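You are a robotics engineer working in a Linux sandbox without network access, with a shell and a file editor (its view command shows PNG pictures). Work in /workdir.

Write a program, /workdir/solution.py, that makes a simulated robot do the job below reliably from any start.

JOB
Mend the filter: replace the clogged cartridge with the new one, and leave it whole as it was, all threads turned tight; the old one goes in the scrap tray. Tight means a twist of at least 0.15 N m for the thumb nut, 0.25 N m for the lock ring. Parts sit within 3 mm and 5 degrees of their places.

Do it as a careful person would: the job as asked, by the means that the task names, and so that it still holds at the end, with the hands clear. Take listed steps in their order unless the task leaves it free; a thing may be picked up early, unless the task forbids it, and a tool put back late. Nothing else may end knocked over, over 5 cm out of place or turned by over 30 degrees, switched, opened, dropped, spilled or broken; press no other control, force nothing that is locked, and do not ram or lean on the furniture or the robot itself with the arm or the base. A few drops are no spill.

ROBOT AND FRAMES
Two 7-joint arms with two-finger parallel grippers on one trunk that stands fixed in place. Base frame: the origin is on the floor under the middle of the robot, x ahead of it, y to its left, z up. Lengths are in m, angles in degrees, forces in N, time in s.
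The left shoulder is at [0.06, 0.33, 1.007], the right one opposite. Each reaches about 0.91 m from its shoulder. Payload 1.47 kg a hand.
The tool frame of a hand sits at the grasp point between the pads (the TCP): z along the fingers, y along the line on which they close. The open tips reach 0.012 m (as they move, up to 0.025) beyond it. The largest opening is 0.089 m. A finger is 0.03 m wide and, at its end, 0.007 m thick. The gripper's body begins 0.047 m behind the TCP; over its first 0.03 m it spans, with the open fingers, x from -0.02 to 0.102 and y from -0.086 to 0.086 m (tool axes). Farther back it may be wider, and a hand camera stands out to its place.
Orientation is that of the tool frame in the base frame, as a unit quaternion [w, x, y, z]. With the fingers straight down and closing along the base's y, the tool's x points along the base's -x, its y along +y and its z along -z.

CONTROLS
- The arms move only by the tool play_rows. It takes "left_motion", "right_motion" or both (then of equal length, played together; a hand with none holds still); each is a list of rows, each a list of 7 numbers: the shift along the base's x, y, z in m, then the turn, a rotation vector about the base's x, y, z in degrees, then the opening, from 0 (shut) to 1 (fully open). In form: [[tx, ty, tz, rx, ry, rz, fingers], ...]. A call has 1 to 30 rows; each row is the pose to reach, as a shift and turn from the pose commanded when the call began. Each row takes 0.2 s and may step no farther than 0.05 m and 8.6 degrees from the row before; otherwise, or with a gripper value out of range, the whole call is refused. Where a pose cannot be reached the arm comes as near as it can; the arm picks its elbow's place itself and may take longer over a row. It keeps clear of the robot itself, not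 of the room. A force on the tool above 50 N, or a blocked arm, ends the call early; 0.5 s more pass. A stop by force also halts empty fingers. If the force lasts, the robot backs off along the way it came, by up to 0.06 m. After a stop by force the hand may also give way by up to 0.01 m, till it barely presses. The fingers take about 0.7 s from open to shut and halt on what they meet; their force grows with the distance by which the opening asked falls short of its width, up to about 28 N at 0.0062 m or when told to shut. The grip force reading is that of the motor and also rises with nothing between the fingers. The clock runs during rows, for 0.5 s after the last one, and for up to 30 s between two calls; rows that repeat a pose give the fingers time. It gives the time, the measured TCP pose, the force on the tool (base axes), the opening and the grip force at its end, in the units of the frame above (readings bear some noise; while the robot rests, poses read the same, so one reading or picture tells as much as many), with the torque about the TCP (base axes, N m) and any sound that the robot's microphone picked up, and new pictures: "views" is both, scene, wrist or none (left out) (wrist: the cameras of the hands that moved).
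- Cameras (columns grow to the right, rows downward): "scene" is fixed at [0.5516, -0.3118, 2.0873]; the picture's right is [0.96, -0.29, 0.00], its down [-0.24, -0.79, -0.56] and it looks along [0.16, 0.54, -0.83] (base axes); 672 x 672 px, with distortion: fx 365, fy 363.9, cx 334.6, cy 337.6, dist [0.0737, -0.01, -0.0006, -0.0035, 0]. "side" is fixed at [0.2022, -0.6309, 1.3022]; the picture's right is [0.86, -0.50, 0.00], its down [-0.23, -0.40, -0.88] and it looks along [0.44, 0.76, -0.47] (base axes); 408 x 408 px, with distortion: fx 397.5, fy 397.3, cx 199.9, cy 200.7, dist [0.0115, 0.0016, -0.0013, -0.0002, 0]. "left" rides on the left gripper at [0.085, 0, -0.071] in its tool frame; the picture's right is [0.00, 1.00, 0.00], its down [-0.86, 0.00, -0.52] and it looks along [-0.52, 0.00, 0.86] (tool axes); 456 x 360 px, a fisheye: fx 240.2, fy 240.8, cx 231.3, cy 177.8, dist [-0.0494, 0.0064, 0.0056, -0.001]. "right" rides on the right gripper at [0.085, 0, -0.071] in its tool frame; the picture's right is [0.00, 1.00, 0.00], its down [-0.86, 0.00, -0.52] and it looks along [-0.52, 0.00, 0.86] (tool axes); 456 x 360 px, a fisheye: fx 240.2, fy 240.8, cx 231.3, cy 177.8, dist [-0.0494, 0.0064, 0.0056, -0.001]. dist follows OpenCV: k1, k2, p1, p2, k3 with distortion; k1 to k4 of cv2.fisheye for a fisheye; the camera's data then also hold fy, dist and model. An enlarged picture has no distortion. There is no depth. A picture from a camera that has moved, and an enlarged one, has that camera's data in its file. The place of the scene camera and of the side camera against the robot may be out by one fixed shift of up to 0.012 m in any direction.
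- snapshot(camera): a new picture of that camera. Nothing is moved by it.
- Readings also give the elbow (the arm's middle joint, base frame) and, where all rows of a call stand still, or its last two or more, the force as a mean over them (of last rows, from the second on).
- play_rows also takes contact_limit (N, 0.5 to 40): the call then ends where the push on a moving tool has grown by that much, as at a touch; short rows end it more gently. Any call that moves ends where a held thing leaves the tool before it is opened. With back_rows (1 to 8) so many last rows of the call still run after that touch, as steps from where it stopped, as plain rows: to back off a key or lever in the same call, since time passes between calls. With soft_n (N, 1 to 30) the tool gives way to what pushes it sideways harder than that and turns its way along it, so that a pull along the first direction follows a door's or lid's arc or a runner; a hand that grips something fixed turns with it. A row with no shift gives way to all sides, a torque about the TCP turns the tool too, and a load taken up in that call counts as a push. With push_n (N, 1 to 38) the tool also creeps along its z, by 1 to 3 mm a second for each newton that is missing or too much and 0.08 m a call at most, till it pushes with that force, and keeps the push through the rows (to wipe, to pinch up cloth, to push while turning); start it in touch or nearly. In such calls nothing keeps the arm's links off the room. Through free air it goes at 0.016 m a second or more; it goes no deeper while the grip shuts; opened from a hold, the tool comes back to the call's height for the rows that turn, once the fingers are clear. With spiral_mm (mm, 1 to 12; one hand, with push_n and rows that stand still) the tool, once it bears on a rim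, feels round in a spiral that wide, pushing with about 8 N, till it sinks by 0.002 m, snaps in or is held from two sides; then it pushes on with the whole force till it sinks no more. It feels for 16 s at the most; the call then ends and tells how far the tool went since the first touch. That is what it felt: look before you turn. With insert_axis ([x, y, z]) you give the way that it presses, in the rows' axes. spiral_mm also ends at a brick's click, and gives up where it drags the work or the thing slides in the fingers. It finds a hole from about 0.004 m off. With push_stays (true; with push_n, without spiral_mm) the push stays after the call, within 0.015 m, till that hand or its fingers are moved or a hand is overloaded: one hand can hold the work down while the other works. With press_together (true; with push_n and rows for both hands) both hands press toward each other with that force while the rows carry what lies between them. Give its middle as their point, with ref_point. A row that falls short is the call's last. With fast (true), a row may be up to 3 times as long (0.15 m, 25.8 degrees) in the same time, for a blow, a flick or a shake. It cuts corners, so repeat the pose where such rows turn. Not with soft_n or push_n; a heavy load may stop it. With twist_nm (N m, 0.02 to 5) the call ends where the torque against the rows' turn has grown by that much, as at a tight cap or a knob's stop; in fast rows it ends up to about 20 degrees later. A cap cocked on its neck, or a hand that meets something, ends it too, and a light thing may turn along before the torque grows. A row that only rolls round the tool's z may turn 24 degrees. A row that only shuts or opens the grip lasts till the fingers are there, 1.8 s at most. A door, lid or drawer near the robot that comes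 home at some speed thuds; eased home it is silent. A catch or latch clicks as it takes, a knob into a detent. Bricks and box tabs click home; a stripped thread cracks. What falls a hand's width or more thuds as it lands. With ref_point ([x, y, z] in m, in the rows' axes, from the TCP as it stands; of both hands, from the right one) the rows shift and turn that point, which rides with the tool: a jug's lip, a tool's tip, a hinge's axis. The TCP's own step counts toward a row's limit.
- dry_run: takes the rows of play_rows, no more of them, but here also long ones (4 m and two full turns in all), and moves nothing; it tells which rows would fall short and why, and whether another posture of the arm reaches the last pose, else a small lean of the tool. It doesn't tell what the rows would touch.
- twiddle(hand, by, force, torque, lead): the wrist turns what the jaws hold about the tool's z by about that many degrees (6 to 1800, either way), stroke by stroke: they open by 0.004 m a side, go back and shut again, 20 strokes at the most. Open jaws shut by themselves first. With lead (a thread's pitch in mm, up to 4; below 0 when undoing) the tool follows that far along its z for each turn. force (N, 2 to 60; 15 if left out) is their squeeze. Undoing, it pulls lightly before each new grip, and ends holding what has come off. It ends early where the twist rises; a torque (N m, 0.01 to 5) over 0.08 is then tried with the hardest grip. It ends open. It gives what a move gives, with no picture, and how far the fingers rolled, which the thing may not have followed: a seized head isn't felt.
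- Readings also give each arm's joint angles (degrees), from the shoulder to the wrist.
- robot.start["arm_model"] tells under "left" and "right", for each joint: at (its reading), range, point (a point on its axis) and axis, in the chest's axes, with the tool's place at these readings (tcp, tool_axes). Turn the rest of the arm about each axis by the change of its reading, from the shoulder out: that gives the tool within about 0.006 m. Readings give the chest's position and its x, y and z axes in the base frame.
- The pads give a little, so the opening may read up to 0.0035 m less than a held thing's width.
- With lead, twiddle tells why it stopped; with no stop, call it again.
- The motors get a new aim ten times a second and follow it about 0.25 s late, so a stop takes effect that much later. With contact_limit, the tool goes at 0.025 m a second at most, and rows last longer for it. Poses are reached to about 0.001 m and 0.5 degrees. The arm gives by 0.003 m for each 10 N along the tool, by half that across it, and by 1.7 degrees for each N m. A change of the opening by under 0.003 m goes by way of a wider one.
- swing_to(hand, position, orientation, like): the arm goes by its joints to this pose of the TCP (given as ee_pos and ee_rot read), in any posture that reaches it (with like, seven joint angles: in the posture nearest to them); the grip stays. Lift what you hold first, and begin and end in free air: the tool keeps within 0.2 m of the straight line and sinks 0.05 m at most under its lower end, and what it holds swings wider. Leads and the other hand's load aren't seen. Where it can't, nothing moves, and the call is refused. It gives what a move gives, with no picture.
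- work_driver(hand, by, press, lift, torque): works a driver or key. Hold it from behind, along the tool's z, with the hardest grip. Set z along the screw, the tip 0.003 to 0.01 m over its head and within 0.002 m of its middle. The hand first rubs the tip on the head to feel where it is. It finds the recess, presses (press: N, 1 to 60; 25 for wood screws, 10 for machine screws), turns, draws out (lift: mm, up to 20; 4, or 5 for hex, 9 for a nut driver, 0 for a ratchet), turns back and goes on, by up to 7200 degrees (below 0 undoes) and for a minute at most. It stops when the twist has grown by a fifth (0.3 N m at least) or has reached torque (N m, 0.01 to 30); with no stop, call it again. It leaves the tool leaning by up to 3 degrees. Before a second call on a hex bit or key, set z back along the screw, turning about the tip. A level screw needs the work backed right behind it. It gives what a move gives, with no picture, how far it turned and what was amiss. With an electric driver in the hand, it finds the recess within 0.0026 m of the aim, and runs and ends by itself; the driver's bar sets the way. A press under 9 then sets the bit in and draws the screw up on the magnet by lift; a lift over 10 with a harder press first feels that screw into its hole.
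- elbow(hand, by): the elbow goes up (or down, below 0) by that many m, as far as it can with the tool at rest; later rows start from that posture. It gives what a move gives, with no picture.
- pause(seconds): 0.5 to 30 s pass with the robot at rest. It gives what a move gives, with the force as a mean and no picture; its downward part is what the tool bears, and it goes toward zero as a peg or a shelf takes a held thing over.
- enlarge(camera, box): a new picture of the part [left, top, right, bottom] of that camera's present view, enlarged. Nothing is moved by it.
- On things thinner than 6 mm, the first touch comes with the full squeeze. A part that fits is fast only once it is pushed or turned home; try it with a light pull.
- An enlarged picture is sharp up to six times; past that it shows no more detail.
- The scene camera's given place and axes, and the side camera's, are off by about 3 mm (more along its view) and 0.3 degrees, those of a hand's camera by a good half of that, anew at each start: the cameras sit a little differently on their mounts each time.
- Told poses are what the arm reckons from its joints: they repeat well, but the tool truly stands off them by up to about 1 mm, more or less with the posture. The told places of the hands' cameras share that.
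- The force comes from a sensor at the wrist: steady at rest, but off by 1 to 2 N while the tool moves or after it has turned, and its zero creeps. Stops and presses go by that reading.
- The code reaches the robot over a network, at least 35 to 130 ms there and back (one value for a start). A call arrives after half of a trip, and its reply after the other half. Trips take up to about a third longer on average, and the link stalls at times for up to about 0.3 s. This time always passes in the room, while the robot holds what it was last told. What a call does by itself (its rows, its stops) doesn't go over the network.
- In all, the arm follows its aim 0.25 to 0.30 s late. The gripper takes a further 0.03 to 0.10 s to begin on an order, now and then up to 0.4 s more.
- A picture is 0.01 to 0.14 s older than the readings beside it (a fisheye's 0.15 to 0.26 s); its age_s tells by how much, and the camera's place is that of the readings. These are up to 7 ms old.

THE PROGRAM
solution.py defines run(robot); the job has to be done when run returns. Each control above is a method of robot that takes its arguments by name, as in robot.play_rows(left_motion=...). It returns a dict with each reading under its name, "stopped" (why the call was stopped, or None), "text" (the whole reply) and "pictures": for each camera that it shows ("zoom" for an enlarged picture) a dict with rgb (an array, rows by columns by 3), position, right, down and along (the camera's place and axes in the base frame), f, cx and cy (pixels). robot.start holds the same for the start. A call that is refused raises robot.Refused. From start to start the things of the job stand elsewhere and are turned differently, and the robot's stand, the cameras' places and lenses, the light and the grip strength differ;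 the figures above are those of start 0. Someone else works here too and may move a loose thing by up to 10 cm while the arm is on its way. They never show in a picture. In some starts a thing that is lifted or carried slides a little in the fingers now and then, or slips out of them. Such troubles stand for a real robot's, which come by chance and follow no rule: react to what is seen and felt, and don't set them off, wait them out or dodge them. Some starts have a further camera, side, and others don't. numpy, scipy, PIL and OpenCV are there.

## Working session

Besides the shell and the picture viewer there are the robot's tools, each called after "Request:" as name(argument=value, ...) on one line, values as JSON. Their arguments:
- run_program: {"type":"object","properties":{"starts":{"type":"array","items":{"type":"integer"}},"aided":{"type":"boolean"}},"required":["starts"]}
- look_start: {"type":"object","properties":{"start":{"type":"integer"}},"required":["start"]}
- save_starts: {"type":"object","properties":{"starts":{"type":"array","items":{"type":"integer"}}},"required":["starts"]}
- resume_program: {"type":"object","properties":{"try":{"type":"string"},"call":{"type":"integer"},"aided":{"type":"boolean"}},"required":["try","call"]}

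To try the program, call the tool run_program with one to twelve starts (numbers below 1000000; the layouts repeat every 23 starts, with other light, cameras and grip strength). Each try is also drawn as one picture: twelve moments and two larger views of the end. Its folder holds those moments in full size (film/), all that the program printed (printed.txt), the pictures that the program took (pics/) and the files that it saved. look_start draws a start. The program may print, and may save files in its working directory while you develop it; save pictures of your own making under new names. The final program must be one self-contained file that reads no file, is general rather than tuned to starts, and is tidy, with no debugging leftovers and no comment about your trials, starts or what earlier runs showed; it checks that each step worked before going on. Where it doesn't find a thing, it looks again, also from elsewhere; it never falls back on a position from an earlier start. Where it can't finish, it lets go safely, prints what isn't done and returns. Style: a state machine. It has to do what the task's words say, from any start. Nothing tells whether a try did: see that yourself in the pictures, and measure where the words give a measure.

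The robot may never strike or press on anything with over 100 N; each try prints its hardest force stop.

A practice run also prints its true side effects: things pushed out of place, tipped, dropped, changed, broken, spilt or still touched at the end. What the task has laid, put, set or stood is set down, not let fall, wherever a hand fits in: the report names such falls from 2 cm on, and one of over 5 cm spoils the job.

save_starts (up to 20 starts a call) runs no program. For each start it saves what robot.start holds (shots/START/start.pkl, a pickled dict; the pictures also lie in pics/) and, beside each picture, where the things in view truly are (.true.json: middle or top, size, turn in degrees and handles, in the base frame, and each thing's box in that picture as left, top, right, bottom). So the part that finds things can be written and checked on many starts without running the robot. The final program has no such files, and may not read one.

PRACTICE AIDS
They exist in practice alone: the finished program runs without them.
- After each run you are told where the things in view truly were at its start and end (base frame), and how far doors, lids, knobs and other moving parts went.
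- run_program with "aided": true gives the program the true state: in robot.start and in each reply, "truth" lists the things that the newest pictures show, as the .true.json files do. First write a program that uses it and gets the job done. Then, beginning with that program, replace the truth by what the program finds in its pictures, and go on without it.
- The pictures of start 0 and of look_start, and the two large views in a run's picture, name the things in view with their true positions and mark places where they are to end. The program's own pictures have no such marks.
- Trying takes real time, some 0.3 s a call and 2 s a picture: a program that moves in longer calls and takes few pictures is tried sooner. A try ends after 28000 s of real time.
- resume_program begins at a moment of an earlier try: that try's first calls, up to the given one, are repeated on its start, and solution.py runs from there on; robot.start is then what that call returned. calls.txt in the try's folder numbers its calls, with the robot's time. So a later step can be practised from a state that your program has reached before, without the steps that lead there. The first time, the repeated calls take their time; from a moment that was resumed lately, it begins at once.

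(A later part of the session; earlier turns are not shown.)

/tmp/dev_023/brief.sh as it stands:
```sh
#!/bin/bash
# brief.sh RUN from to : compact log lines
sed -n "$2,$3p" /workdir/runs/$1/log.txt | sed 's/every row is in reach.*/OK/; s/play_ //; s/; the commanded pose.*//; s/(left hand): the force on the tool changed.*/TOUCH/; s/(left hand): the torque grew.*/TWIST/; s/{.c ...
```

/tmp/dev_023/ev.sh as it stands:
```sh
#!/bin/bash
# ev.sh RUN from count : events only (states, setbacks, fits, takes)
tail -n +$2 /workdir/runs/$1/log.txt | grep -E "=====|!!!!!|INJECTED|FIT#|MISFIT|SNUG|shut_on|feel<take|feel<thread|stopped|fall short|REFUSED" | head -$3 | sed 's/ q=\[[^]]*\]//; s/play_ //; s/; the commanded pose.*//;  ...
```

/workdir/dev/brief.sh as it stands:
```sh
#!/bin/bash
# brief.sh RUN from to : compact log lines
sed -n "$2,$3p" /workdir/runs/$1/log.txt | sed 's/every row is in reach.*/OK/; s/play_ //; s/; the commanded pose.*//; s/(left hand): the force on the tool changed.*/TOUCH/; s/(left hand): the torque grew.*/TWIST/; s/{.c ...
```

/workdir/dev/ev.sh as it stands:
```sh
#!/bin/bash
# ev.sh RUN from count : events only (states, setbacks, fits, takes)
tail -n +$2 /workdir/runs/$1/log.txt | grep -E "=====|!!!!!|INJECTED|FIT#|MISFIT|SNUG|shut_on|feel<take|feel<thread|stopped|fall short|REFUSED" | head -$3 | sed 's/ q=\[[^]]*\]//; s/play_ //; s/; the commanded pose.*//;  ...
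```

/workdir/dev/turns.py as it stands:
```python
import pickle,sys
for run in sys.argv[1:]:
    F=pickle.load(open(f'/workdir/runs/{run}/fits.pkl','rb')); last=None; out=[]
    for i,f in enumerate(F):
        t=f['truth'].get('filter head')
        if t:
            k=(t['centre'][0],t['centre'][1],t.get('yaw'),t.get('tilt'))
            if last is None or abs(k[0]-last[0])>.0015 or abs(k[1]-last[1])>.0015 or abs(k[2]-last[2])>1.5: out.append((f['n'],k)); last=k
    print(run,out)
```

```bash
cd /workdir; W=200 dev/brief.sh 023_start74 146 160; echo ...; dev/ev.sh 023_start74 438 125
```

```text
123 set_opening<shut_on<regrip<undo t=255.7 p=[0.7042,0.2204,0.9316] h=-144.6 a=90.0 F=[0.4,-0.3,-0.2] Tz=-0.01 w=0.0232
124 swivel<undo<undo_nut t=259.4 p=[0.7039,0.2203,0.9326] h=125.5 a=90.3 F=[0.3,-0.5,0.2] Tz=0.0 w=0.0232
125 move<comes_free<undo<undo_nut t=260.4 p=[0.7039,0.2205,0.9356] h=125.4 a=90.3 F=[0.7,0.1,-1.0] Tz=0.01 w=0.0232
126 move<comes_free<undo<undo_nut t=261.5 p=[0.7037,0.2203,0.9329] h=125.4 a=90.3 F=[0.3,0.3,-0.4] Tz=0.01 w=0.0232
===== park_nut t 261.5 call 126
127 feel<lift<take_off<park_nut t=263.2 p=[0.7042,0.2205,0.9476] h=125.4 a=90.3 F=[-0.2,-0.5,-0.6] Tz=0.0 w=0.0232
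128 move<lift<take_off<park_nut t=264.5 p=[0.7034,0.2208,0.9662] h=125.4 a=90.3 F=[-0.1,-0.3,-0.6] Tz=-0.01 w=0.0232
129 dry_r reaches<choose<park<take_off OK
130 move<set_down<park<take_off t=268.1 p=[0.6169,0.3605,0.9663] h=44.5 a=89.7 F=[1.6,1.3,-1.8] Tz=0.0 w=0.0 heard: thud stopped in row 14 (left hand): the held thing left the tool
131 pause move<set_down<park<take_off t=269.7 p=[0.6172,0.3586,0.9653] h=44.7 a=89.9 F=[1.4,0.0,-2.0] Tz=0.01 w=0.0
!!!!! park_nut Setback the thumb nut slipped out
132 set_opening<release<clear_hand<attempt t=270.8 p=[0.6172,0.3586,0.9653] h=44.7 a=89.9 F=[1.3,0.1,-2.0] Tz=0.01 w=0.018
133 move<clear_hand<attempt t=271.8 p=[0.6172,0.3586,0.9653] h=44.7 a=89.9 F=[1.3,0.3,-1.8] Tz=0.01 w=0.018
134 move<withdraw<go_aloft<clear_hand t=273.7 p=[0.5593,0.3559,1.0288] h=44.7 a=89.9 F=[1.3,0.2,-1.5] Tz=0.01 w=0.018
135 swing swing<go_aloft<clear_hand<attempt t=275.1 p=[0.5299,0.1796,1.1204] h=0.0 a=59.7 F=[-0.1,0.4,-1.1] Tz=-0.02 w=0.018
...
===== fit_nut t 671.9 call 353
FIT#64 thumb nut c=[0.5803 0.4206 0.7551] tilt=0 hd=0 score=0.73 true=[0.58,0.42,0.755] tilt 180
359 feel<take p=[0.5799,0.4204,0.7767] h=9.8 a=90.1 w=0.0397
360 set_opening<shut_on p=[0.5799,0.4204,0.7769] h=9.8 a=90.1 w=0.0245
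FIT#65 thumb nut c=[0.5804 0.4213 0.7554] tilt=0 hd=0 score=0.64 true=[0.58,0.42,0.755] tilt 180
FIT#66 end disc c=[0.7048 0.2217 0.8938] tilt=0 hd=0 score=0.63 true=[0.704,0.221,0.893] tilt 0
FIT#67 rod's tip c=[0.7043 0.221  0.9101] tilt=0 hd=0 score=0.76 true=[0.704,0.22,0.829] tilt 0
FIT#68 thumb nut c=[0.6803 0.2249 0.945 ] tilt=0 hd=0 score=0.64 true=[0.679,0.224,0.945] tilt 179
371 move<set_down p=[0.6199,0.3579,0.9389] h=3.0 a=89.8 w=0.0 heard: thud stopped in row 18 (left hand): the held thing left the tool
!!!!! fit_nut Setback the thumb nut slipped out
===== fit_nut t 713.1 call 376
FIT#69 thumb nut c=[0.6273 0.349  0.7551] tilt=0 hd=0 score=0.70 true=[0.627,0.347,0.755] tilt 180
FIT#70 thumb nut c=[0.6269 0.3479 0.7551] tilt=0 hd=0 score=0.73 true=[0.627,0.347,0.755] tilt 180
386 feel<take p=[0.6265,0.348,0.7769] h=1.8 a=90.1 w=0.04
387 set_opening<shut_on p=[0.6264,0.3479,0.7773] h=1.8 a=90.1 w=0.0245
FIT#71 thumb nut c=[0.6282 0.3485 0.7558] tilt=0 hd=0 score=0.62 true=[0.627,0.348,0.755] tilt 180
FIT#72 end disc c=[0.7047 0.2214 0.8938] tilt=0 hd=0 score=0.66 true=[0.704,0.221,0.893] tilt 0
FIT#73 rod's tip c=[0.7041 0.2208 0.9101] tilt=0 hd=0 score=0.71 true=[0.704,0.22,0.829] tilt 0
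FIT#74 thumb nut c=[0.6804 0.2249 0.9455] tilt=0 hd=0 score=0.63 true=[0.679,0.225,0.945] tilt 180
399 feel<set_down p=[0.618,0.3591,0.7773] h=3.2 a=89.9 w=0.0239 stopped in row 10 TOUCH
FIT#75 thumb nut c=[0.6186 0.3599 0.7551] tilt=180 hd=0 score=0.72 true=[0.618,0.359,0.755] tilt 180
===== fit_nut t 756.8 call 402
FIT#76 thumb nut c=[0.6188 0.36   0.7551] tilt=180 hd=0 score=0.71 true=[0.618,0.359,0.755] tilt 180
408 feel<take p=[0.6248,0.3604,0.7791] h=3.3 a=110.1 w=0.0397
409 set_opening<shut_on p=[0.6249,0.3604,0.7794] h=3.3 a=110.1 w=0.0239
411 move<lift p=[0.6238,0.3599,0.8878] h=3.3 a=110.4 w=0.0 stopped in row 8 (left hand): the held thing left the tool
!!!!! fit_nut Setback the thumb nut slipped out
===== fit_nut t 780.0 call 416
FIT#77 thumb nut c=[0.6177 0.3622 0.7551] tilt=0 hd=0 score=0.70 true=[0.617,0.36,0.755] tilt 180
FIT#78 thumb nut c=[0.6175 0.3608 0.7551] tilt=0 hd=0 score=0.72 true=[0.617,0.36,0.755] tilt 180
426 feel<take p=[0.6175,0.3607,0.7763] h=3.1 a=90.1 w=0.04
427 set_opening<shut_on p=[0.6176,0.3606,0.7766] h=3.1 a=90.1 w=0.0232
FIT#79 thumb nut c=[0.6179 0.3622 0.7551] tilt=0 hd=0 score=0.56 true=[0.617,0.36,0.755] tilt 180
FIT#80 end disc c=[0.7046 0.2215 0.8938] tilt=0 hd=0 score=0.65 true=[0.704,0.221,0.893] tilt 0
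FIT#81 rod's tip c=[0.704  0.2208 0.9101] tilt=0 hd=0 score=0.75 true=[0.704,0.22,0.829] tilt 0
FIT#82 thumb nut c=[0.68   0.2237 0.9445] tilt=0 hd=0 score=0.60 true=[0.679,0.223,0.944] tilt 180
439 feel<set_down p=[0.6198,0.3587,0.7767] h=3.1 a=89.8 w=0.0232 stopped in row 10 TOUCH
FIT#83 thumb nut c=[0.6199 0.3594 0.7551] tilt=180 hd=0 score=0.72 true=[0.62,0.359,0.755] tilt 180
===== fit_nut t 823.4 call 442
FIT#84 thumb nut c=[0.6205 0.3596 0.7551] tilt=180 hd=0 score=0.69 true=[0.62,0.359,0.755] tilt 180
448 feel<take p=[0.6264,0.3597,0.7791] h=3.0 a=110.1 w=0.0397
449 set_opening<shut_on p=[0.6265,0.3597,0.7793] h=2.9 a=110.1 w=0.0232
454 feel<set_down p=[0.5972,0.3583,0.774] h=3.1 a=27.2 w=0.0232 stopped in row 11 TOUCH
FIT#85 thumb nut c=[0.6183 0.3599 0.7607] tilt=90 hd=4 score=0.77 true=[0.618,0.359,0.761] tilt 90
===== fit_nut t 851.5 call 457
FIT#86 thumb nut c=[0.6194 0.3601 0.7614] tilt=89 hd=3 score=0.74 true=[0.618,0.359,0.761] tilt 90
463 feel<take p=[0.6252,0.3599,0.7791] h=3.5 a=110.1 w=0.04
464 set_opening<shut_on p=[0.6253,0.36,0.7793] h=3.3 a=110.1 w=0.0232
!!!!! fit_nut Setback the thumb nut slipped out
===== fit_nut t 874.9 call 470
FIT#87 thumb nut c=[0.7135 0.4566 0.7551] tilt=0 hd=0 score=0.62 true=[0.713,0.454,0.755] tilt 180
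FIT#88 thumb nut c=[0.7132 0.4552 0.7551] tilt=0 hd=0 score=0.72 true=[0.713,0.454,0.755] tilt 180
480 feel<take p=[0.7134,0.4549,0.7772] h=10.9 a=90.1 w=0.0397
481 set_opening<shut_on p=[0.7134,0.4548,0.7774] h=10.9 a=90.0 w=0.0239
FIT#89 thumb nut c=[0.7137 0.4563 0.7559] tilt=0 hd=0 score=0.54 true=[0.713,0.455,0.755] tilt 180
FIT#90 end disc c=[0.7045 0.2213 0.8938] tilt=0 hd=0 score=0.65 true=[0.704,0.221,0.893] tilt 0
FIT#91 rod's tip c=[0.704  0.2207 0.9101] tilt=0 hd=0 score=0.70 true=[0.704,0.22,0.829] tilt 0
FIT#92 thumb nut c=[0.6798 0.2242 0.9454] tilt=0 hd=0 score=0.61 true=[0.678,0.224,0.944] tilt 180
493 feel<set_down p=[0.6198,0.3588,0.7775] h=3.2 a=90.0 w=0.0232 stopped in row 10 TOUCH
FIT#93 thumb nut c=[0.6196 0.3595 0.7551] tilt=180 hd=0 score=0.73 true=[0.619,0.359,0.755] tilt 180
===== fit_nut t 919.8 call 496
FIT#94 thumb nut c=[0.6196 0.3595 0.7551] tilt=180 hd=0 score=0.71 true=[0.619,0.359,0.755] tilt 180
502 feel<take p=[0.6256,0.3597,0.7789] h=2.8 a=110.2 w=0.04
503 set_opening<shut_on p=[0.6257,0.3596,0.7791] h=2.8 a=110.2 w=0.0232
508 feel<set_down p=[0.5969,0.3587,0.7739] h=3.1 a=27.1 w=0.0232 stopped in row 10 TOUCH
FIT#95 thumb nut c=[0.6184 0.36   0.7611] tilt=90 hd=4 score=0.77 true=[0.619,0.36,0.761] tilt 90
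===== fit_nut t 947.7 call 511
FIT#96 thumb nut c=[0.6191 0.3602 0.7614] tilt=89 hd=3 score=0.77 true=[0.619,0.36,0.761] tilt 90
517 feel<take p=[0.6244,0.3605,0.7792] h=3.0 a=109.8 w=0.0397
518 set_opening<shut_on p=[0.6244,0.3605,0.7792] h=3.0 a=109.8 w=0.0232
523 feel<set_down p=[0.6633,0.3788,0.7741] h=4.7 a=27.2 w=0.0232 stopped in row 10 TOUCH
FIT#97 thumb nut c=[0.6791 0.3809 0.7551] tilt=0 hd=0 score=0.78 true=[0.679,0.38,0.755] tilt 0
===== fit_nut t 976.4 call 526
FIT#98 thumb nut c=[0.6792 0.3812 0.7551] tilt=0 hd=0 score=0.76 true=[0.679,0.38,0.755] tilt 0
532 feel<take p=[0.6794,0.3814,0.7764] h=4.5 a=89.9 w=0.0403
533 set_opening<shut_on p=[0.6794,0.3813,0.7767] h=4.5 a=89.9 w=0.0232
FIT#99 thumb nut c=[0.6796 0.3816 0.7552] tilt=0 hd=0 score=0.69 true=[0.679,0.381,0.755] tilt 0
FIT#100 end disc c=[0.7045 0.2215 0.8938] tilt=0 hd=0 score=0.63 true=[0.704,0.221,0.893] tilt 0
FIT#101 rod's tip c=[0.704  0.2208 0.9101] tilt=0 hd=0 score=0.69 true=[0.704,0.22,0.829] tilt 0
FIT#102 thumb nut c=[0.6796 0.2252 0.9446] tilt=0 hd=0 score=0.67 true=[0.679,0.225,0.944] tilt 0
541 feel<lower_on p=[0.7042,0.2202,0.9333] h=-9.6 a=90.0 w=0.0232 stopped in row 8 TOUCH
===== tighten_nut t 1002.6 call 541
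546 set_opening<shut_on p=[0.704,0.2202,0.9327] h=125.4 a=90.2 w=0.0232
550 set_opening<shut_on p=[0.7041,0.2201,0.9316] h=125.5 a=90.2 w=0.0232
554 set_opening<shut_on p=[0.7038,0.2207,0.9313] h=125.6 a=90.2 w=0.0232
558 set_opening<shut_on p=[0.7042,0.2203,0.9301] h=125.4 a=90.1 w=0.0232
562 set_opening<shut_on p=[0.7042,0.2203,0.9294] h=125.3 a=90.1 w=0.0232
566 set_opening<shut_on p=[0.7042,0.2203,0.9288] h=125.4 a=90.1 w=0.0232
570 set_opening<shut_on p=[0.7041,0.2206,0.9272] h=125.3 a=90.3 w=0.0232
574 set_opening<shut_on p=[0.7041,0.2205,0.9267] h=125.3 a=90.1 w=0.0232
578 set_opening<shut_on p=[0.7038,0.2208,0.9258] h=125.3 a=90.0 w=0.0232
579 swivel p=[0.7038,0.2208,0.9258] h=120.7 a=90.1 w=0.0232 stopped in row 3 TWIST
SNUG thumb nut True undone -21
593 feel<misfit p=[0.7035,0.2205,0.9352] h=-9.3 a=90.0 w=0.0115 stopped in row 5 TOUCH
MISFIT thumb nut 0.6
===== fit_dome t 1111.3 call 594
FIT#103 lock ring c=[0.6404 0.0803 0.7586] tilt=0 hd=0 score=0.57 true=[0.64,0.079,0.758] tilt 0
600 feel<take p=[0.6347,0.0826,0.8422] h=-23.3 a=69.8 w=0.0648
601 set_opening<shut_on p=[0.6346,0.0827,0.8424] h=-23.2 a=70.0 w=0.0443
FIT#104 lock ring c=[0.6408 0.0801 0.7589] tilt=0 hd=-24 score=0.52 true=[0.64,0.079,0.758] tilt 0
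FIT#105 thumb nut c=[0.704  0.2213 0.9047] tilt=0 hd=0 score=0.71 true=[0.704,0.22,0.904] tilt 0
FIT#106 rod's tip c=[0.7041 0.2214 0.9101] tilt=0 hd=0 score=0.92 true=[0.704,0.22,0.829] tilt 0
FIT#107 lock ring c=[0.6624 0.2286 0.9487] tilt=0 hd=-6 score=0.49 true=[0.662,0.228,0.949] tilt 1
609 feel<lower_on p=[0.6991,0.2218,0.9043] h=-9.7 a=69.9 w=0.044 stopped in row 8 TOUCH
615 feel<misfit p=[0.7042,0.2216,0.9464] h=-9.4 a=90.1 w=0.0 stopped in row 6 TOUCH
MISFIT dome -0.2
===== tighten_ring t 1152.2 call 616
625 set_opening<shut_on p=[0.701,0.2164,0.8229] h=50.3 a=9.9 w=0.0583
629 set_opening<shut_on p=[0.7003,0.2161,0.8226] h=50.3 a=9.8 w=0.0583
633 set_opening<shut_on p=[0.7005,0.2164,0.8219] h=50.3 a=9.9 w=0.0583
637 set_opening<shut_on p=[0.7002,0.2159,0.8215] h=50.5 a=9.8 w=0.058
641 set_opening<shut_on p=[0.7003,0.2164,0.8211] h=50.4 a=10.3 w=0.0589
645 set_opening<shut_on p=[0.7007,0.2167,0.8206] h=50.1 a=10.2 w=0.0577
649 set_opening<shut_on p=[0.7003,0.2166,0.8195] h=50.5 a=9.9 w=0.0589
653 set_opening<shut_on p=[0.7004,0.2167,0.8187] h=50.3 a=10.0 w=0.058
657 set_opening<shut_on p=[0.7003,0.2167,0.8184] h=50.4 a=10.0 w=0.0583
658 swivel p=[0.6985,0.2198,0.8184] h=6.0 a=10.0 w=0.0583 stopped in row 14 TWIST
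SNUG lock ring False undone -4
681 set_opening<shut_on p=[0.6998,0.2171,0.8185] h=50.3 a=9.8 w=0.0589
682 swivel p=[0.6994,0.2173,0.8184] h=45.0 a=10.2 w=0.0589 stopped in row 4 TWIST
SNUG lock ring True undone -14
===== check t 1294.9 call 687
691 feel<misfit p=[0.7041,0.2216,0.9464] h=-9.5 a=89.9 w=0.0 stopped in row 6 TOUCH
MISFIT dome -0.2
FIT#108 clogged cartridge c=[ 0.724  -0.0769  0.7891] tilt=0 hd=0 score=0.72 true=[0.725,-0.08,0.789] tilt 0
```

```bash
cd /workdir; cat dev/showfit.py | head -40; python3 dev/showfit.py 4 300 023_start74 64 70 78 88 97 98 99 65
```

```text
# showfit.py RUN cols h i j k ...   draws fits
import sys,pickle
exec(open('/workdir/dev/final.py').read())
sys.path.insert(0,'/workdir/dev'); from mont import mont
KINDS={k.name:k for k in (RING,DOME,NUT,DISC,OLD,NEW,TIP)}
def pic_of(f): return Picture(f['data'],f['tool'],f['mount'])
def draw(pic,parts,col=(0,255,0),text=''):
    im=pic.rgb[...,::-1].astype(np.uint8).copy()
    for part in parts:
        for u,v in pic.project(outline(part,pic.origin)[0]): cv2.circle(im,(int(u*4+.5),int(v*4+.5)),3,col,-1,shift=2)
    cv2.putText(im,text,(3,14),0,0.45,(0,255,255),1)
    return im
def fits(run): return pickle.load(open(f'/workdir/runs/{run}/fits.pkl','rb'))
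if __name__=='__main__':
    ims=[]
    for a in sys.argv[3:]:
        if '_' in a: F=fits(a); run=a; continue
        f=F[int(a)]; p=Part(KINDS[f['guesses'][0][0]],*f['found']); ims.append(draw(pic_of(f),[p],text=f"{run[-5:]}#{a} {p.kind.name} {p.score:.2f}"))
    mont(ims,'/workdir/v/a.jpg',int(sys.argv[1]),int(sys.argv[2]))
```

View /workdir/v/a.jpg

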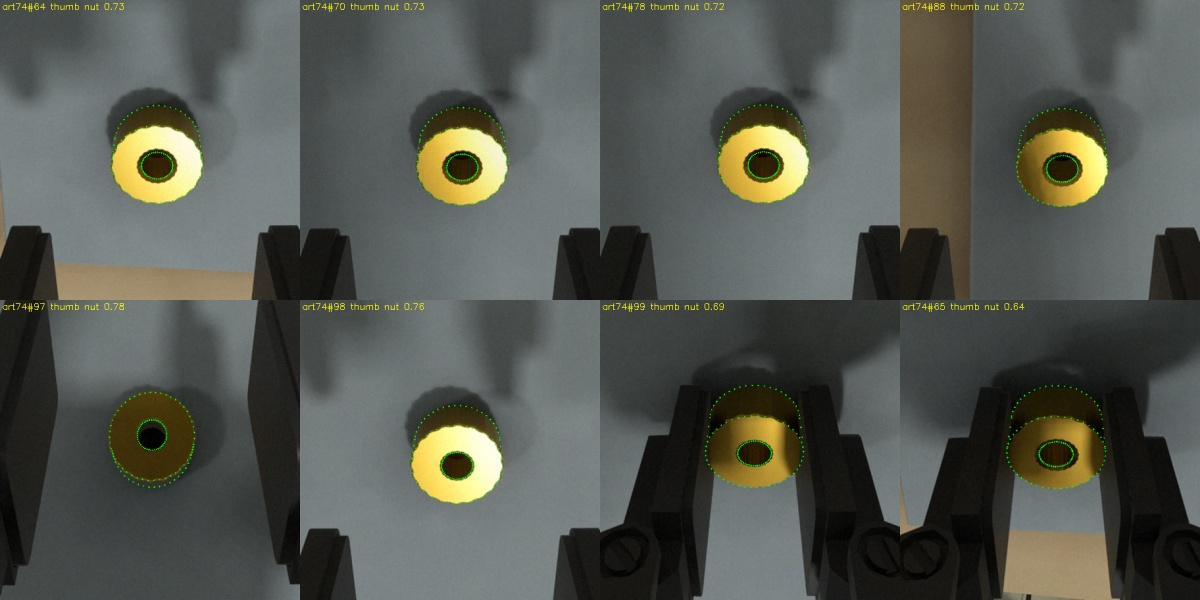

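```bash
cd /workdir; grep -n -E "=====|!!!!!|INJECTED" runs/023_start83/log.txt | head -24; dev/ev.sh 023_start83 195 30
```

```text
2:===== survey t 3.0 call 1
11:===== calibrate t 8.8 call 7
37:===== undo_ring t 33.6 call 21
91:===== park_dome t 148.2 call 74
108:===== undo_nut t 173.0 call 87
156:===== park_nut t 266.3 call 132
160:      INJECTED DROP ('park_nut', 'move', 'set_down', 1, 0.4079334173963925)
162:!!!!! park_nut Setback the thumb nut slipped out
167:===== park_nut t 282.4 call 143
190:===== park_disc t 311.6 call 162
203:!!!!! park_disc Setback the end disc slipped out
208:===== park_disc t 336.4 call 176
258:!!!!! park_disc Setback the end disc cannot be reached
261:===== park_disc t 366.0 call 208
304:!!!!! park_disc Setback the end disc cannot be reached
307:===== park_disc t 393.3 call 235
352:!!!!! park_disc Setback the end disc cannot be reached
355:===== park_disc t 421.9 call 263
394:!!!!! park_disc Setback the end disc cannot be reached
397:===== park_disc t 448.6 call 288
442:!!!!! park_disc Setback the end disc is nowhere to be seen
445:===== park_disc t 486.1 call 318
488:!!!!! park_disc Setback the end disc is nowhere to be seen
491:===== park_disc t 509.1 call 345
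FIT#19 rod's tip c=[0.6674 0.2041 0.9102] tilt=0 hd=0 score=0.97 true=[0.668,0.204,0.829] tilt 0
166 feel<take p=[0.6678,0.2045,0.9151] h=-11.7 a=90.0 w=0.05
167 set_opening<shut_on p=[0.6678,0.2044,0.915] h=-11.7 a=90.0 w=0.0323
171 move<set_down p=[0.5636,0.1041,0.9647] h=-23.9 a=90.0 w=0.0 stopped in row 14 (left hand): the held thing left the tool
!!!!! park_disc Setback the end disc slipped out
===== park_disc t 336.4 call 176
FIT#20 end disc c=[0.6331 0.352  0.7658] tilt=91 hd=164 score=0.56 true=[0.646,0.16,0.766] tilt 180
FIT#21 end disc c=[0.6455 0.1593 0.7662] tilt=0 hd=0 score=0.65 true=[0.646,0.16,0.766] tilt 180
FIT#22 end disc c=[0.6356 0.3388 0.7661] tilt=87 hd=152 score=0.52 true=[0.646,0.16,0.766] tilt 180
FIT#23 end disc c=[0.6455 0.1593 0.7662] tilt=0 hd=0 score=0.66 true=[0.646,0.16,0.766] tilt 180
FIT#24 end disc c=[0.6117 0.2246 0.778 ] tilt=88 hd=13 score=0.51 true=[0.646,0.16,0.766] tilt 180
FIT#25 end disc c=[1.0352 0.4452 0.757 ] tilt=86 hd=114 score=0.46 true=[0.646,0.16,0.766] tilt 180
FIT#26 end disc c=[ 1.0361 -0.073   0.7566] tilt=97 hd=77 score=0.36 true=[0.646,0.16,0.766] tilt 180
FIT#27 end disc c=[0.6515 0.1989 0.7779] tilt=90 hd=16 score=0.49 true=[0.646,0.16,0.766] tilt 180
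FIT#28 end disc c=[0.6971 0.4566 0.757 ] tilt=93 hd=120 score=0.55 true=[0.646,0.16,0.766] tilt 180
FIT#29 end disc c=[0.6459 0.1598 0.7662] tilt=0 hd=0 score=0.55 true=[0.646,0.16,0.766] tilt 180
FIT#30 end disc c=[0.6871 0.2067 0.778 ] tilt=91 hd=43 score=0.47 true=[0.646,0.16,0.766] tilt 180
FIT#31 end disc c=[0.5159 0.6375 0.757 ] tilt=85 hd=58 score=0.38 true=[0.646,0.16,0.766] tilt 180
FIT#32 end disc c=[0.643  0.1581 0.7662] tilt=0 hd=0 score=0.64 true=[0.646,0.16,0.766] tilt 180
FIT#33 end disc c=[ 0.648 -0.042  0.766] tilt=89 hd=87 score=0.63 true=[0.646,0.16,0.766] tilt 180
FIT#34 end disc c=[0.5198 0.1585 0.757 ] tilt=92 hd=1 score=0.37 true=[0.646,0.16,0.766] tilt 180
FIT#35 end disc c=[ 0.6816 -0.0435  0.7699] tilt=89 hd=87 score=0.66 true=[0.646,0.16,0.766] tilt 180
FIT#36 end disc c=[0.6825 0.2115 0.7778] tilt=92 hd=163 score=0.47 true=[0.646,0.16,0.766] tilt 180
FIT#37 end disc c=[0.6185 0.1831 0.778 ] tilt=88 hd=15 score=0.58 true=[0.646,0.16,0.766] tilt 180
FIT#38 end disc c=[0.6441 0.1596 0.7662] tilt=0 hd=0 score=0.63 true=[0.646,0.16,0.766] tilt 180
!!!!! park_disc Setback the end disc cannot be reached
===== park_disc t 366.0 call 208
FIT#39 end disc c=[0.6302 0.3441 0.7658] tilt=90 hd=164 score=0.52 true=[0.646,0.16,0.766] tilt 180
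FIT#40 end disc c=[0.6448 0.1592 0.7662] tilt=0 hd=0 score=0.66 true=[0.646,0.16,0.766] tilt 180
FIT#41 end disc c=[0.6075 0.2397 0.778 ] tilt=89 hd=13 score=0.49 true=[0.646,0.16,0.766] tilt 180
```

```bash
cd /workdir; n=$(grep -n "INJECTED DROP ('fit_disc" runs/023_start82/log.txt | cut -d: -f1); dev/ev.sh 023_start82 $n 70
```

```text
INJECTED DROP ('fit_disc','move','thread_on',1,0.42410423942698894)
!!!!! fit_disc Setback the end disc slipped out
===== fit_disc t 528.6 call 258
FIT#33 end disc c=[ 0.6149 -0.0101  0.7537] tilt=0 hd=0 score=0.46 true=[0.614,-0.009,0.762] tilt 35
FIT#34 end disc c=[0.9795 0.2127 0.7564] tilt=90 hd=102 score=0.39 true=[0.614,-0.009,0.762] tilt 35
FIT#35 end disc c=[0.6774 0.2662 0.7653] tilt=87 hd=132 score=0.49 true=[0.614,-0.009,0.762] tilt 35
FIT#36 end disc c=[ 0.6639 -0.2344  0.7696] tilt=90 hd=13 score=0.56 true=[0.614,-0.009,0.762] tilt 35
FIT#37 end disc c=[0.6017 0.001  0.7652] tilt=88 hd=152 score=0.35 true=[0.614,-0.009,0.762] tilt 35
FIT#38 end disc c=[0.6349 0.055  0.7656] tilt=91 hd=15 score=0.31 true=[0.614,-0.009,0.762] tilt 35
FIT#39 end disc c=[0.6964 0.1265 0.7775] tilt=94 hd=13 score=0.45 true=[0.614,-0.009,0.762] tilt 35
FIT#40 end disc c=[ 0.6139 -0.0057  0.7537] tilt=0 hd=0 score=0.43 true=[0.614,-0.009,0.762] tilt 35
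FIT#41 end disc c=[ 0.6807 -0.1966  0.7694] tilt=91 hd=32 score=0.58 true=[0.614,-0.009,0.762] tilt 35
FIT#42 end disc c=[0.7267 0.0419 0.7655] tilt=87 hd=104 score=0.43 true=[0.614,-0.009,0.762] tilt 35
FIT#43 end disc c=[0.661  0.0245 0.7655] tilt=87 hd=105 score=0.50 true=[0.614,-0.009,0.762] tilt 35
FIT#44 end disc c=[0.6814 0.2721 0.7656] tilt=89 hd=-2 score=0.45 true=[0.614,-0.009,0.762] tilt 35
FIT#45 end disc c=[0.4953 0.1668 0.7564] tilt=85 hd=58 score=0.39 true=[0.614,-0.009,0.762] tilt 35
FIT#46 end disc c=[ 0.6185 -0.0076  0.7537] tilt=0 hd=0 score=0.35 true=[0.614,-0.009,0.762] tilt 35
FIT#47 end disc c=[0.9022 0.2118 0.7562] tilt=91 hd=102 score=0.35 true=[0.614,-0.009,0.762] tilt 35
FIT#48 end disc c=[0.6736 0.0276 0.7665] tilt=87 hd=106 score=0.42 true=[0.614,-0.009,0.762] tilt 35
FIT#49 end disc c=[0.6718 0.0202 0.7775] tilt=85 hd=106 score=0.44 true=[0.614,-0.009,0.762] tilt 35
FIT#50 end disc c=[0.6829 0.0224 0.7663] tilt=87 hd=107 score=0.34 true=[0.614,-0.009,0.762] tilt 35
FIT#51 end disc c=[0.6747 0.0211 0.7786] tilt=83 hd=107 score=0.32 true=[0.614,-0.009,0.762] tilt 35
FIT#52 end disc c=[0.6928 0.0241 0.7654] tilt=86 hd=110 score=0.33 true=[0.614,-0.009,0.762] tilt 35
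FIT#53 end disc c=[0.6716 0.0128 0.7779] tilt=82 hd=104 score=0.33 true=[0.614,-0.009,0.762] tilt 35
FIT#54 end disc c=[0.6621 0.0225 0.7662] tilt=78 hd=105 score=0.35 true=[0.614,-0.009,0.762] tilt 35
FIT#55 end disc c=[0.6758 0.0249 0.766 ] tilt=77 hd=103 score=0.43 true=[0.614,-0.009,0.762] tilt 35
FIT#56 end disc c=[0.6756 0.0173 0.7787] tilt=76 hd=105 score=0.43 true=[0.614,-0.009,0.762] tilt 35
!!!!! fit_disc Setback the end disc keeps eluding the hand
===== fit_disc t 570.3 call 301
FIT#57 end disc c=[0.6615 0.0216 0.7661] tilt=75 hd=102 score=0.36 true=[0.614,-0.009,0.762] tilt 35
FIT#58 end disc c=[0.6652 0.0154 0.7779] tilt=75 hd=104 score=0.33 true=[0.614,-0.009,0.762] tilt 35
FIT#59 end disc c=[0.672  0.0241 0.7663] tilt=77 hd=102 score=0.40 true=[0.614,-0.009,0.762] tilt 35
FIT#60 end disc c=[0.6712 0.0166 0.7777] tilt=74 hd=100 score=0.42 true=[0.614,-0.009,0.762] tilt 35
FIT#61 end disc c=[0.6631 0.0227 0.7665] tilt=73 hd=99 score=0.34 true=[0.614,-0.009,0.762] tilt 35
FIT#62 end disc c=[0.6666 0.016  0.7783] tilt=74 hd=102 score=0.34 true=[0.614,-0.009,0.762] tilt 35
312 feel<take p=[0.6682,0.0081,0.7945] h=-78.2 a=90.0 w=0.0496
313 set_opening<shut_on p=[0.6682,0.0081,0.7947] h=-78.2 a=90.0 w=0.0
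!!!!! fit_disc Setback the fingers missed the end disc
===== fit_disc t 593.4 call 317
FIT#63 end disc c=[ 0.6151 -0.01    0.7537] tilt=0 hd=0 score=0.47 true=[0.614,-0.009,0.762] tilt 35
FIT#64 end disc c=[0.9749 0.2128 0.756 ] tilt=88 hd=104 score=0.41 true=[0.614,-0.009,0.762] tilt 35
FIT#65 end disc c=[0.691  0.2844 0.7655] tilt=89 hd=131 score=0.50 true=[0.614,-0.009,0.762] tilt 35
FIT#66 end disc c=[ 0.664  -0.2338  0.7693] tilt=90 hd=13 score=0.55 true=[0.614,-0.009,0.762] tilt 35
FIT#67 end disc c=[ 0.6192 -0.0052  0.7655] tilt=84 hd=90 score=0.34 true=[0.614,-0.009,0.762] tilt 35
FIT#68 end disc c=[0.6335 0.0482 0.7656] tilt=93 hd=26 score=0.38 true=[0.614,-0.009,0.762] tilt 35
FIT#69 end disc c=[0.6962 0.127  0.7775] tilt=94 hd=14 score=0.47 true=[0.614,-0.009,0.762] tilt 35
FIT#70 end disc c=[ 0.6146 -0.0059  0.7537] tilt=0 hd=0 score=0.42 true=[0.614,-0.009,0.762] tilt 35
FIT#71 end disc c=[ 0.6828 -0.1988  0.7695] tilt=90 hd=30 score=0.49 true=[0.614,-0.009,0.762] tilt 35
FIT#72 end disc c=[ 0.5239 -0.2442  0.7565] tilt=95 hd=-4 score=0.54 true=[0.614,-0.009,0.762] tilt 35
FIT#73 end disc c=[0.6415 0.0439 0.7772] tilt=85 hd=15 score=0.48 true=[0.614,-0.009,0.762] tilt 35
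FIT#74 end disc c=[0.7084 0.0406 0.7654] tilt=84 hd=105 score=0.54 true=[0.614,-0.009,0.762] tilt 35
FIT#75 end disc c=[0.4951 0.1681 0.7565] tilt=85 hd=60 score=0.41 true=[0.614,-0.009,0.762] tilt 35
FIT#76 end disc c=[ 0.6187 -0.0074  0.7537] tilt=0 hd=0 score=0.36 true=[0.614,-0.009,0.762] tilt 35
FIT#77 end disc c=[0.7209 0.0424 0.7657] tilt=81 hd=104 score=0.33 true=[0.614,-0.009,0.762] tilt 35
FIT#78 end disc c=[0.7103 0.0417 0.7777] tilt=82 hd=101 score=0.37 true=[0.614,-0.009,0.762] tilt 35
FIT#79 end disc c=[0.7187 0.0562 0.7661] tilt=78 hd=99 score=0.35 true=[0.614,-0.009,0.762] tilt 35
FIT#80 end disc c=[0.7211 0.0447 0.7786] tilt=81 hd=96 score=0.35 true=[0.614,-0.009,0.762] tilt 35
FIT#81 end disc c=[0.7297 0.0457 0.7661] tilt=81 hd=104 score=0.39 true=[0.614,-0.009,0.762] tilt 35
FIT#82 end disc c=[0.7288 0.0377 0.7781] tilt=84 hd=95 score=0.35 true=[0.614,-0.009,0.762] tilt 35
FIT#83 end disc c=[0.7313 0.046  0.7659] tilt=81 hd=106 score=0.40 true=[0.614,-0.009,0.762] tilt 35
FIT#84 end disc c=[0.7294 0.0524 0.7777] tilt=82 hd=106 score=0.41 true=[0.614,-0.009,0.762] tilt 35
FIT#85 end disc c=[ 0.6175 -0.0077  0.7537] tilt=0 hd=0 score=0.40 true=[0.614,-0.009,0.762] tilt 35
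FIT#86 end disc c=[0.6913 0.2845 0.7655] tilt=90 hd=130 score=0.52 true=[0.614,-0.009,0.762] tilt 35
FIT#87 end disc c=[0.9765 0.2149 0.7562] tilt=88 hd=105 score=0.38 true=[0.614,-0.009,0.762] tilt 35
FIT#88 end disc c=[ 0.6619 -0.2261  0.7691] tilt=90 hd=12 score=0.57 true=[0.614,-0.009,0.762] tilt 35
FIT#89 end disc c=[0.6308 0.0513 0.7656] tilt=87 hd=15 score=0.51 true=[0.614,-0.009,0.762] tilt 35
FIT#90 end disc c=[0.6788 0.2632 0.7655] tilt=88 hd=122 score=0.35 true=[0.614,-0.009,0.762] tilt 35
FIT#91 end disc c=[ 0.6181 -0.0079  0.7655] tilt=91 hd=79 score=0.29 true=[0.614,-0.009,0.762] tilt 35
FIT#92 end disc c=[0.6323 0.0503 0.7659] tilt=91 hd=32 score=0.27 true=[0.614,-0.009,0.762] tilt 35
FIT#93 end disc c=[0.7273 0.1505 0.7774] tilt=87 hd=15 score=0.53 true=[0.614,-0.009,0.762] tilt 35
```

```bash
cd /workdir; python3 dev/showfit.py 6 230 023_start82 33 35 36 40 41 43 46 48 55 66 74 86 023_start83 20 21 24 28 33 35
```

```text
(no output)
```

View /workdir/v/a.jpg

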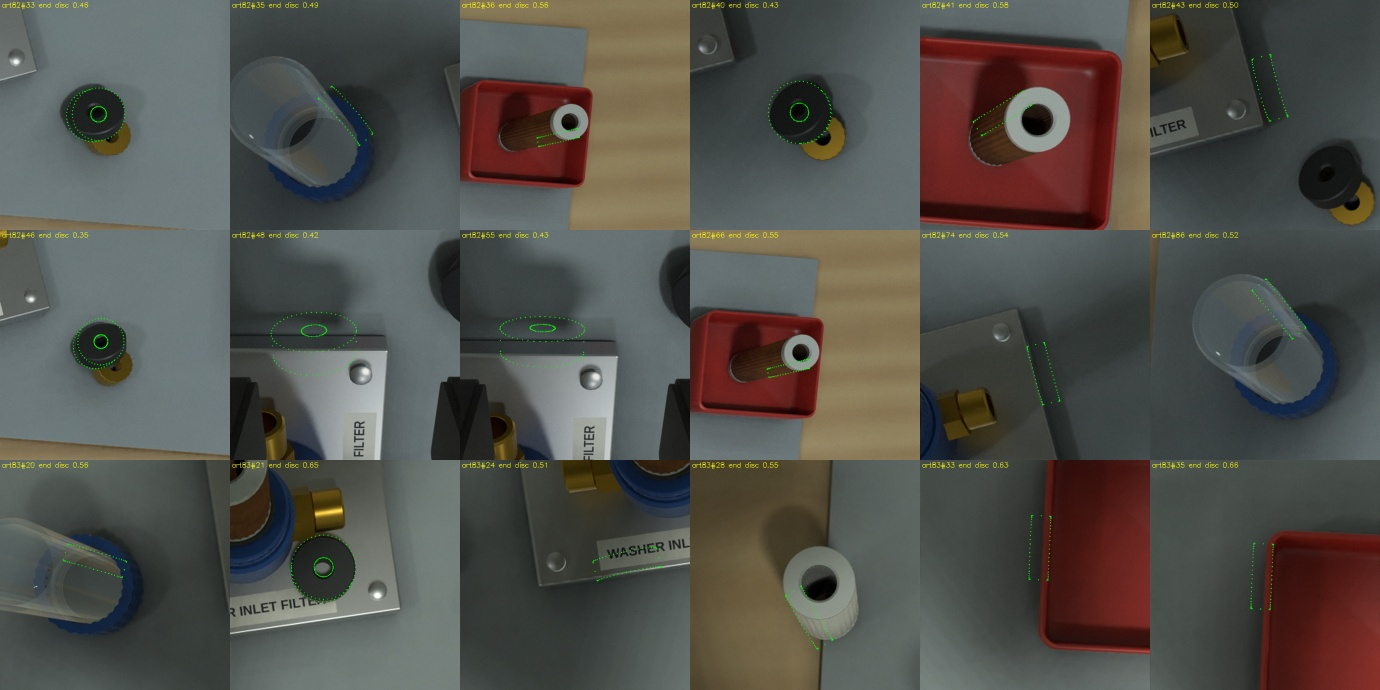

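```bash
cd /workdir; cat dev/t11.py; echo -----; cat dev/t12.py
```

```text
# planner coverage for dropped parts
import sys,glob,time; sys.path.insert(0,'/workdir/dev')
from t9 import *
def mock(run):
    F=fits(run); B=bench_of(run,F); h=Hand.__new__(Hand); h.shoulder=np.array([.06,.33,1.007]); h.load=None
    w=Worker(h); w.bench=B; return w,B
def best(w,part):
    t=time.time(); r=next(w.grips(part),None)
    return (None if r is None else (round(r[0],1),round(wrap(r[1].heading)),r[1].pitch,(r[1].to_tool(part).centre[:2]*1000).round().tolist())),round(time.time()-t,1)
if __name__=='__main__':
    w,B=mock('019_start62'); print(best(w,Part(OLD,np.array([.701,.024,.769]),direction(79))))
    w,B=mock('019_start67'); print(best(w,Part(NUT,np.array([.642,.068,.759]),UP)))
    w,B=mock('019_start60'); print(best(w,Part(NUT,np.array([.629,-.0227,.761]),direction(151))))
    rng=np.random.default_rng(0)
    for kind in (NUT,DISC,NEW,DOME):
        for lying in (0,1):
            n=ok=0; T=0; bad=[]
            while n<25:
                w,B=mock(rng.choice(['019_start62','019_start67','019_start60','019_start65'])) if n%5==0 else (w,B)
                p=B.axis+rng.uniform(.03,.2)*direction(rng.uniform(0,360))
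                part=B.resting(kind,p,direction(rng.uniform(0,360)) if lying else UP)
                if B.clearance(part)<0: continue
                r,t=best(w,part); n+=1; ok+=r is not None; T=max(T,t)
                if r is None: bad.append((round(1000*B.clearance(part)),round(gap(p,w.hand.shoulder),2)))
            print(kind.name,lying,ok,'/',n,'max t',T,bad)
-----
import sys; sys.path.insert(0,'/workdir/dev')
from t11 import *
def one(a):
    run,kind,lying=a; kind=KINDS[kind]; w,B=mock(run); rng=np.random.default_rng(1); out=[]
    while len(out)<30:
        p=B.axis+rng.uniform(.03,.2)*direction(rng.uniform(0,360))
        if rng.random()<.25: p=B.tray.centre+rng.uniform(0,.1)*direction(rng.uniform(0,360))
        part=B.resting(kind,p,direction(rng.uniform(0,360)) if lying else UP)
        if B.clearance(part)<0 or -0.003<B.plate.beside(p)<kind.radius or -0.003<B.mat.beside(p)<kind.radius: continue
        r,t=best(w,part)
        out.append(None if r else f"{kind.name[-4:]}{lying} r={1000*gap(p,B.axis):.0f} bearing={wrap(heading_of(p-B.axis)-w.hand.outward(B.axis)):.0f} clear={1000*B.clearance(part):.0f} plate={1000*B.plate.beside(p):.0f} tray={1000*B.tray.beside(p):.0f} far={gap(p,w.hand.shoulder):.2f} ax={wrap(heading_of(part.axis)-w.hand.outward(p)):.0f}")
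    return out
if __name__=='__main__':
    R=sum(Pool(2).map(one,[(r,k,l) for r in ('019_start62','019_start67') for k in ('thumb nut','end disc') for l in (0,1)]),[])
    print(len(R),sum(r is None for r in R)); print(*[r for r in R if r],sep='\n')
```

```bash
cd /workdir; cat dev/t9.py; time python3 dev/t12.py
```

```text
# recognise on saved search pictures
import sys,glob,re; sys.path.insert(0,'/workdir/dev')
from showfit import *
from multiprocessing import Pool
import json
def loadpic(path):
    d=json.load(open(path[:-4]+'.json')); d={k:np.array(v) if isinstance(v,list) else v for k,v in d.items()}; d['rgb']=cv2.imread(path)[...,::-1].copy(); return Picture(d,np.eye(3),np.zeros(6))
NAMES={'dome':'filter dome'}
def bench_of(run,F):
    first=[p for p in sorted(glob.glob(f'/workdir/runs/{run}/pics/*_left.png')) if not p.split('/')[-1].startswith('000')][0]
    pic=loadpic(first); B=Bench(pic); B.axis=at_height(F[0]['found'][0],0); B.find_plate(pic); return B
def one(run):
    F=fits(run); B=bench_of(run,F); w=Worker(None); w.bench=B; out=[]; seen=set()
    for i,f in enumerate(F):
        if len(f['guesses'])<5: continue
        kind=KINDS[f['guesses'][0][0]]; pic=pic_of(f); place=pic.behind(f['guesses'][0][1],B.level)
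        key=(kind.name,*np.round(place[:2]/0.015))
        if key in seen: continue
        seen.add(key)
        B.parts={}
        for k in (DOME,NUT,DISC,OLD,NEW):
            t=f['truth'].get(NAMES.get(k.name,k.name))
            if t and t['tilt']<5 and k is not kind: B.parts[k]=Part(k,np.array(t['centre']),UP)
        p=w.recognise(kind,pic,place); t=f['truth'].get(NAMES.get(kind.name,kind.name)); c=np.array(t['centre'])
        out.append((gap(c,pic.behind(place,c[2]))<0.06 and c[2]>.7, run[-7:],i,kind.name,round(p.score,2),round(1000*np.linalg.norm(p.centre-c)),t['tilt'],int(p.lying)))
    return out
if __name__=='__main__':
    R=sum(Pool(8).map(one,[x.split('/')[-1] for x in sorted(glob.glob('/workdir/runs/'+sys.argv[1]))]),[])
    for near in (True,False):
        print('TRUE' if near else 'FALSE')
        for k in KINDS:
            L=sorted([r for r in R if r[0]==near and r[3]==k],key=lambda r:r[4])
            if L: print(' ',k,' '.join(f"{r[4]}"+(f"/{r[5]}mm" if near else '')+('L' if r[7] else '')+(f"[{r[1][-2:]}#{r[2]}]" if (near and (r[4]<.45 or r[5]>5)) or (not near and r[4]>.25) else '') for r in L if near or r[4]>0), '' if near else f'({len(L)})')
240 224
 nut0 r=74 bearing=23 clear=32 plate=19 tray=328 far=0.65 ax=-6
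disc0 r=57 bearing=-14 clear=12 plate=-9 tray=284 far=0.64 ax=-2
disc0 r=74 bearing=23 clear=28 plate=19 tray=328 far=0.65 ax=-6
disc0 r=55 bearing=-16 clear=10 plate=-12 tray=283 far=0.64 ax=-2
disc1 r=57 bearing=-14 clear=9 plate=-9 tray=284 far=0.64 ax=40
 nut0 r=57 bearing=-7 clear=16 plate=-5 tray=133 far=0.72 ax=5
 nut0 r=74 bearing=31 clear=9 plate=-13 tray=177 far=0.73 ax=1
 nut0 r=55 bearing=-8 clear=14 plate=-6 tray=131 far=0.72 ax=5
 nut1 r=57 bearing=-7 clear=13 plate=-5 tray=133 far=0.72 ax=47
disc0 r=57 bearing=-7 clear=12 plate=-5 tray=133 far=0.72 ax=5
disc0 r=55 bearing=-61 clear=9 plate=-5 tray=85 far=0.69 ax=8
disc0 r=74 bearing=31 clear=4 plate=-13 tray=177 far=0.73 ax=1
disc0 r=55 bearing=-8 clear=10 plate=-6 tray=131 far=0.72 ax=5
disc0 r=96 bearing=-5 clear=51 plate=28 tray=144 far=0.76 ax=5
disc0 r=75 bearing=-50 clear=29 plate=17 tray=82 far=0.71 ax=9
disc1 r=57 bearing=-7 clear=9 plate=-5 tray=133 far=0.72 ax=47
real	1m18.776s
user	2m28.348s
sys	0m0.867s
```

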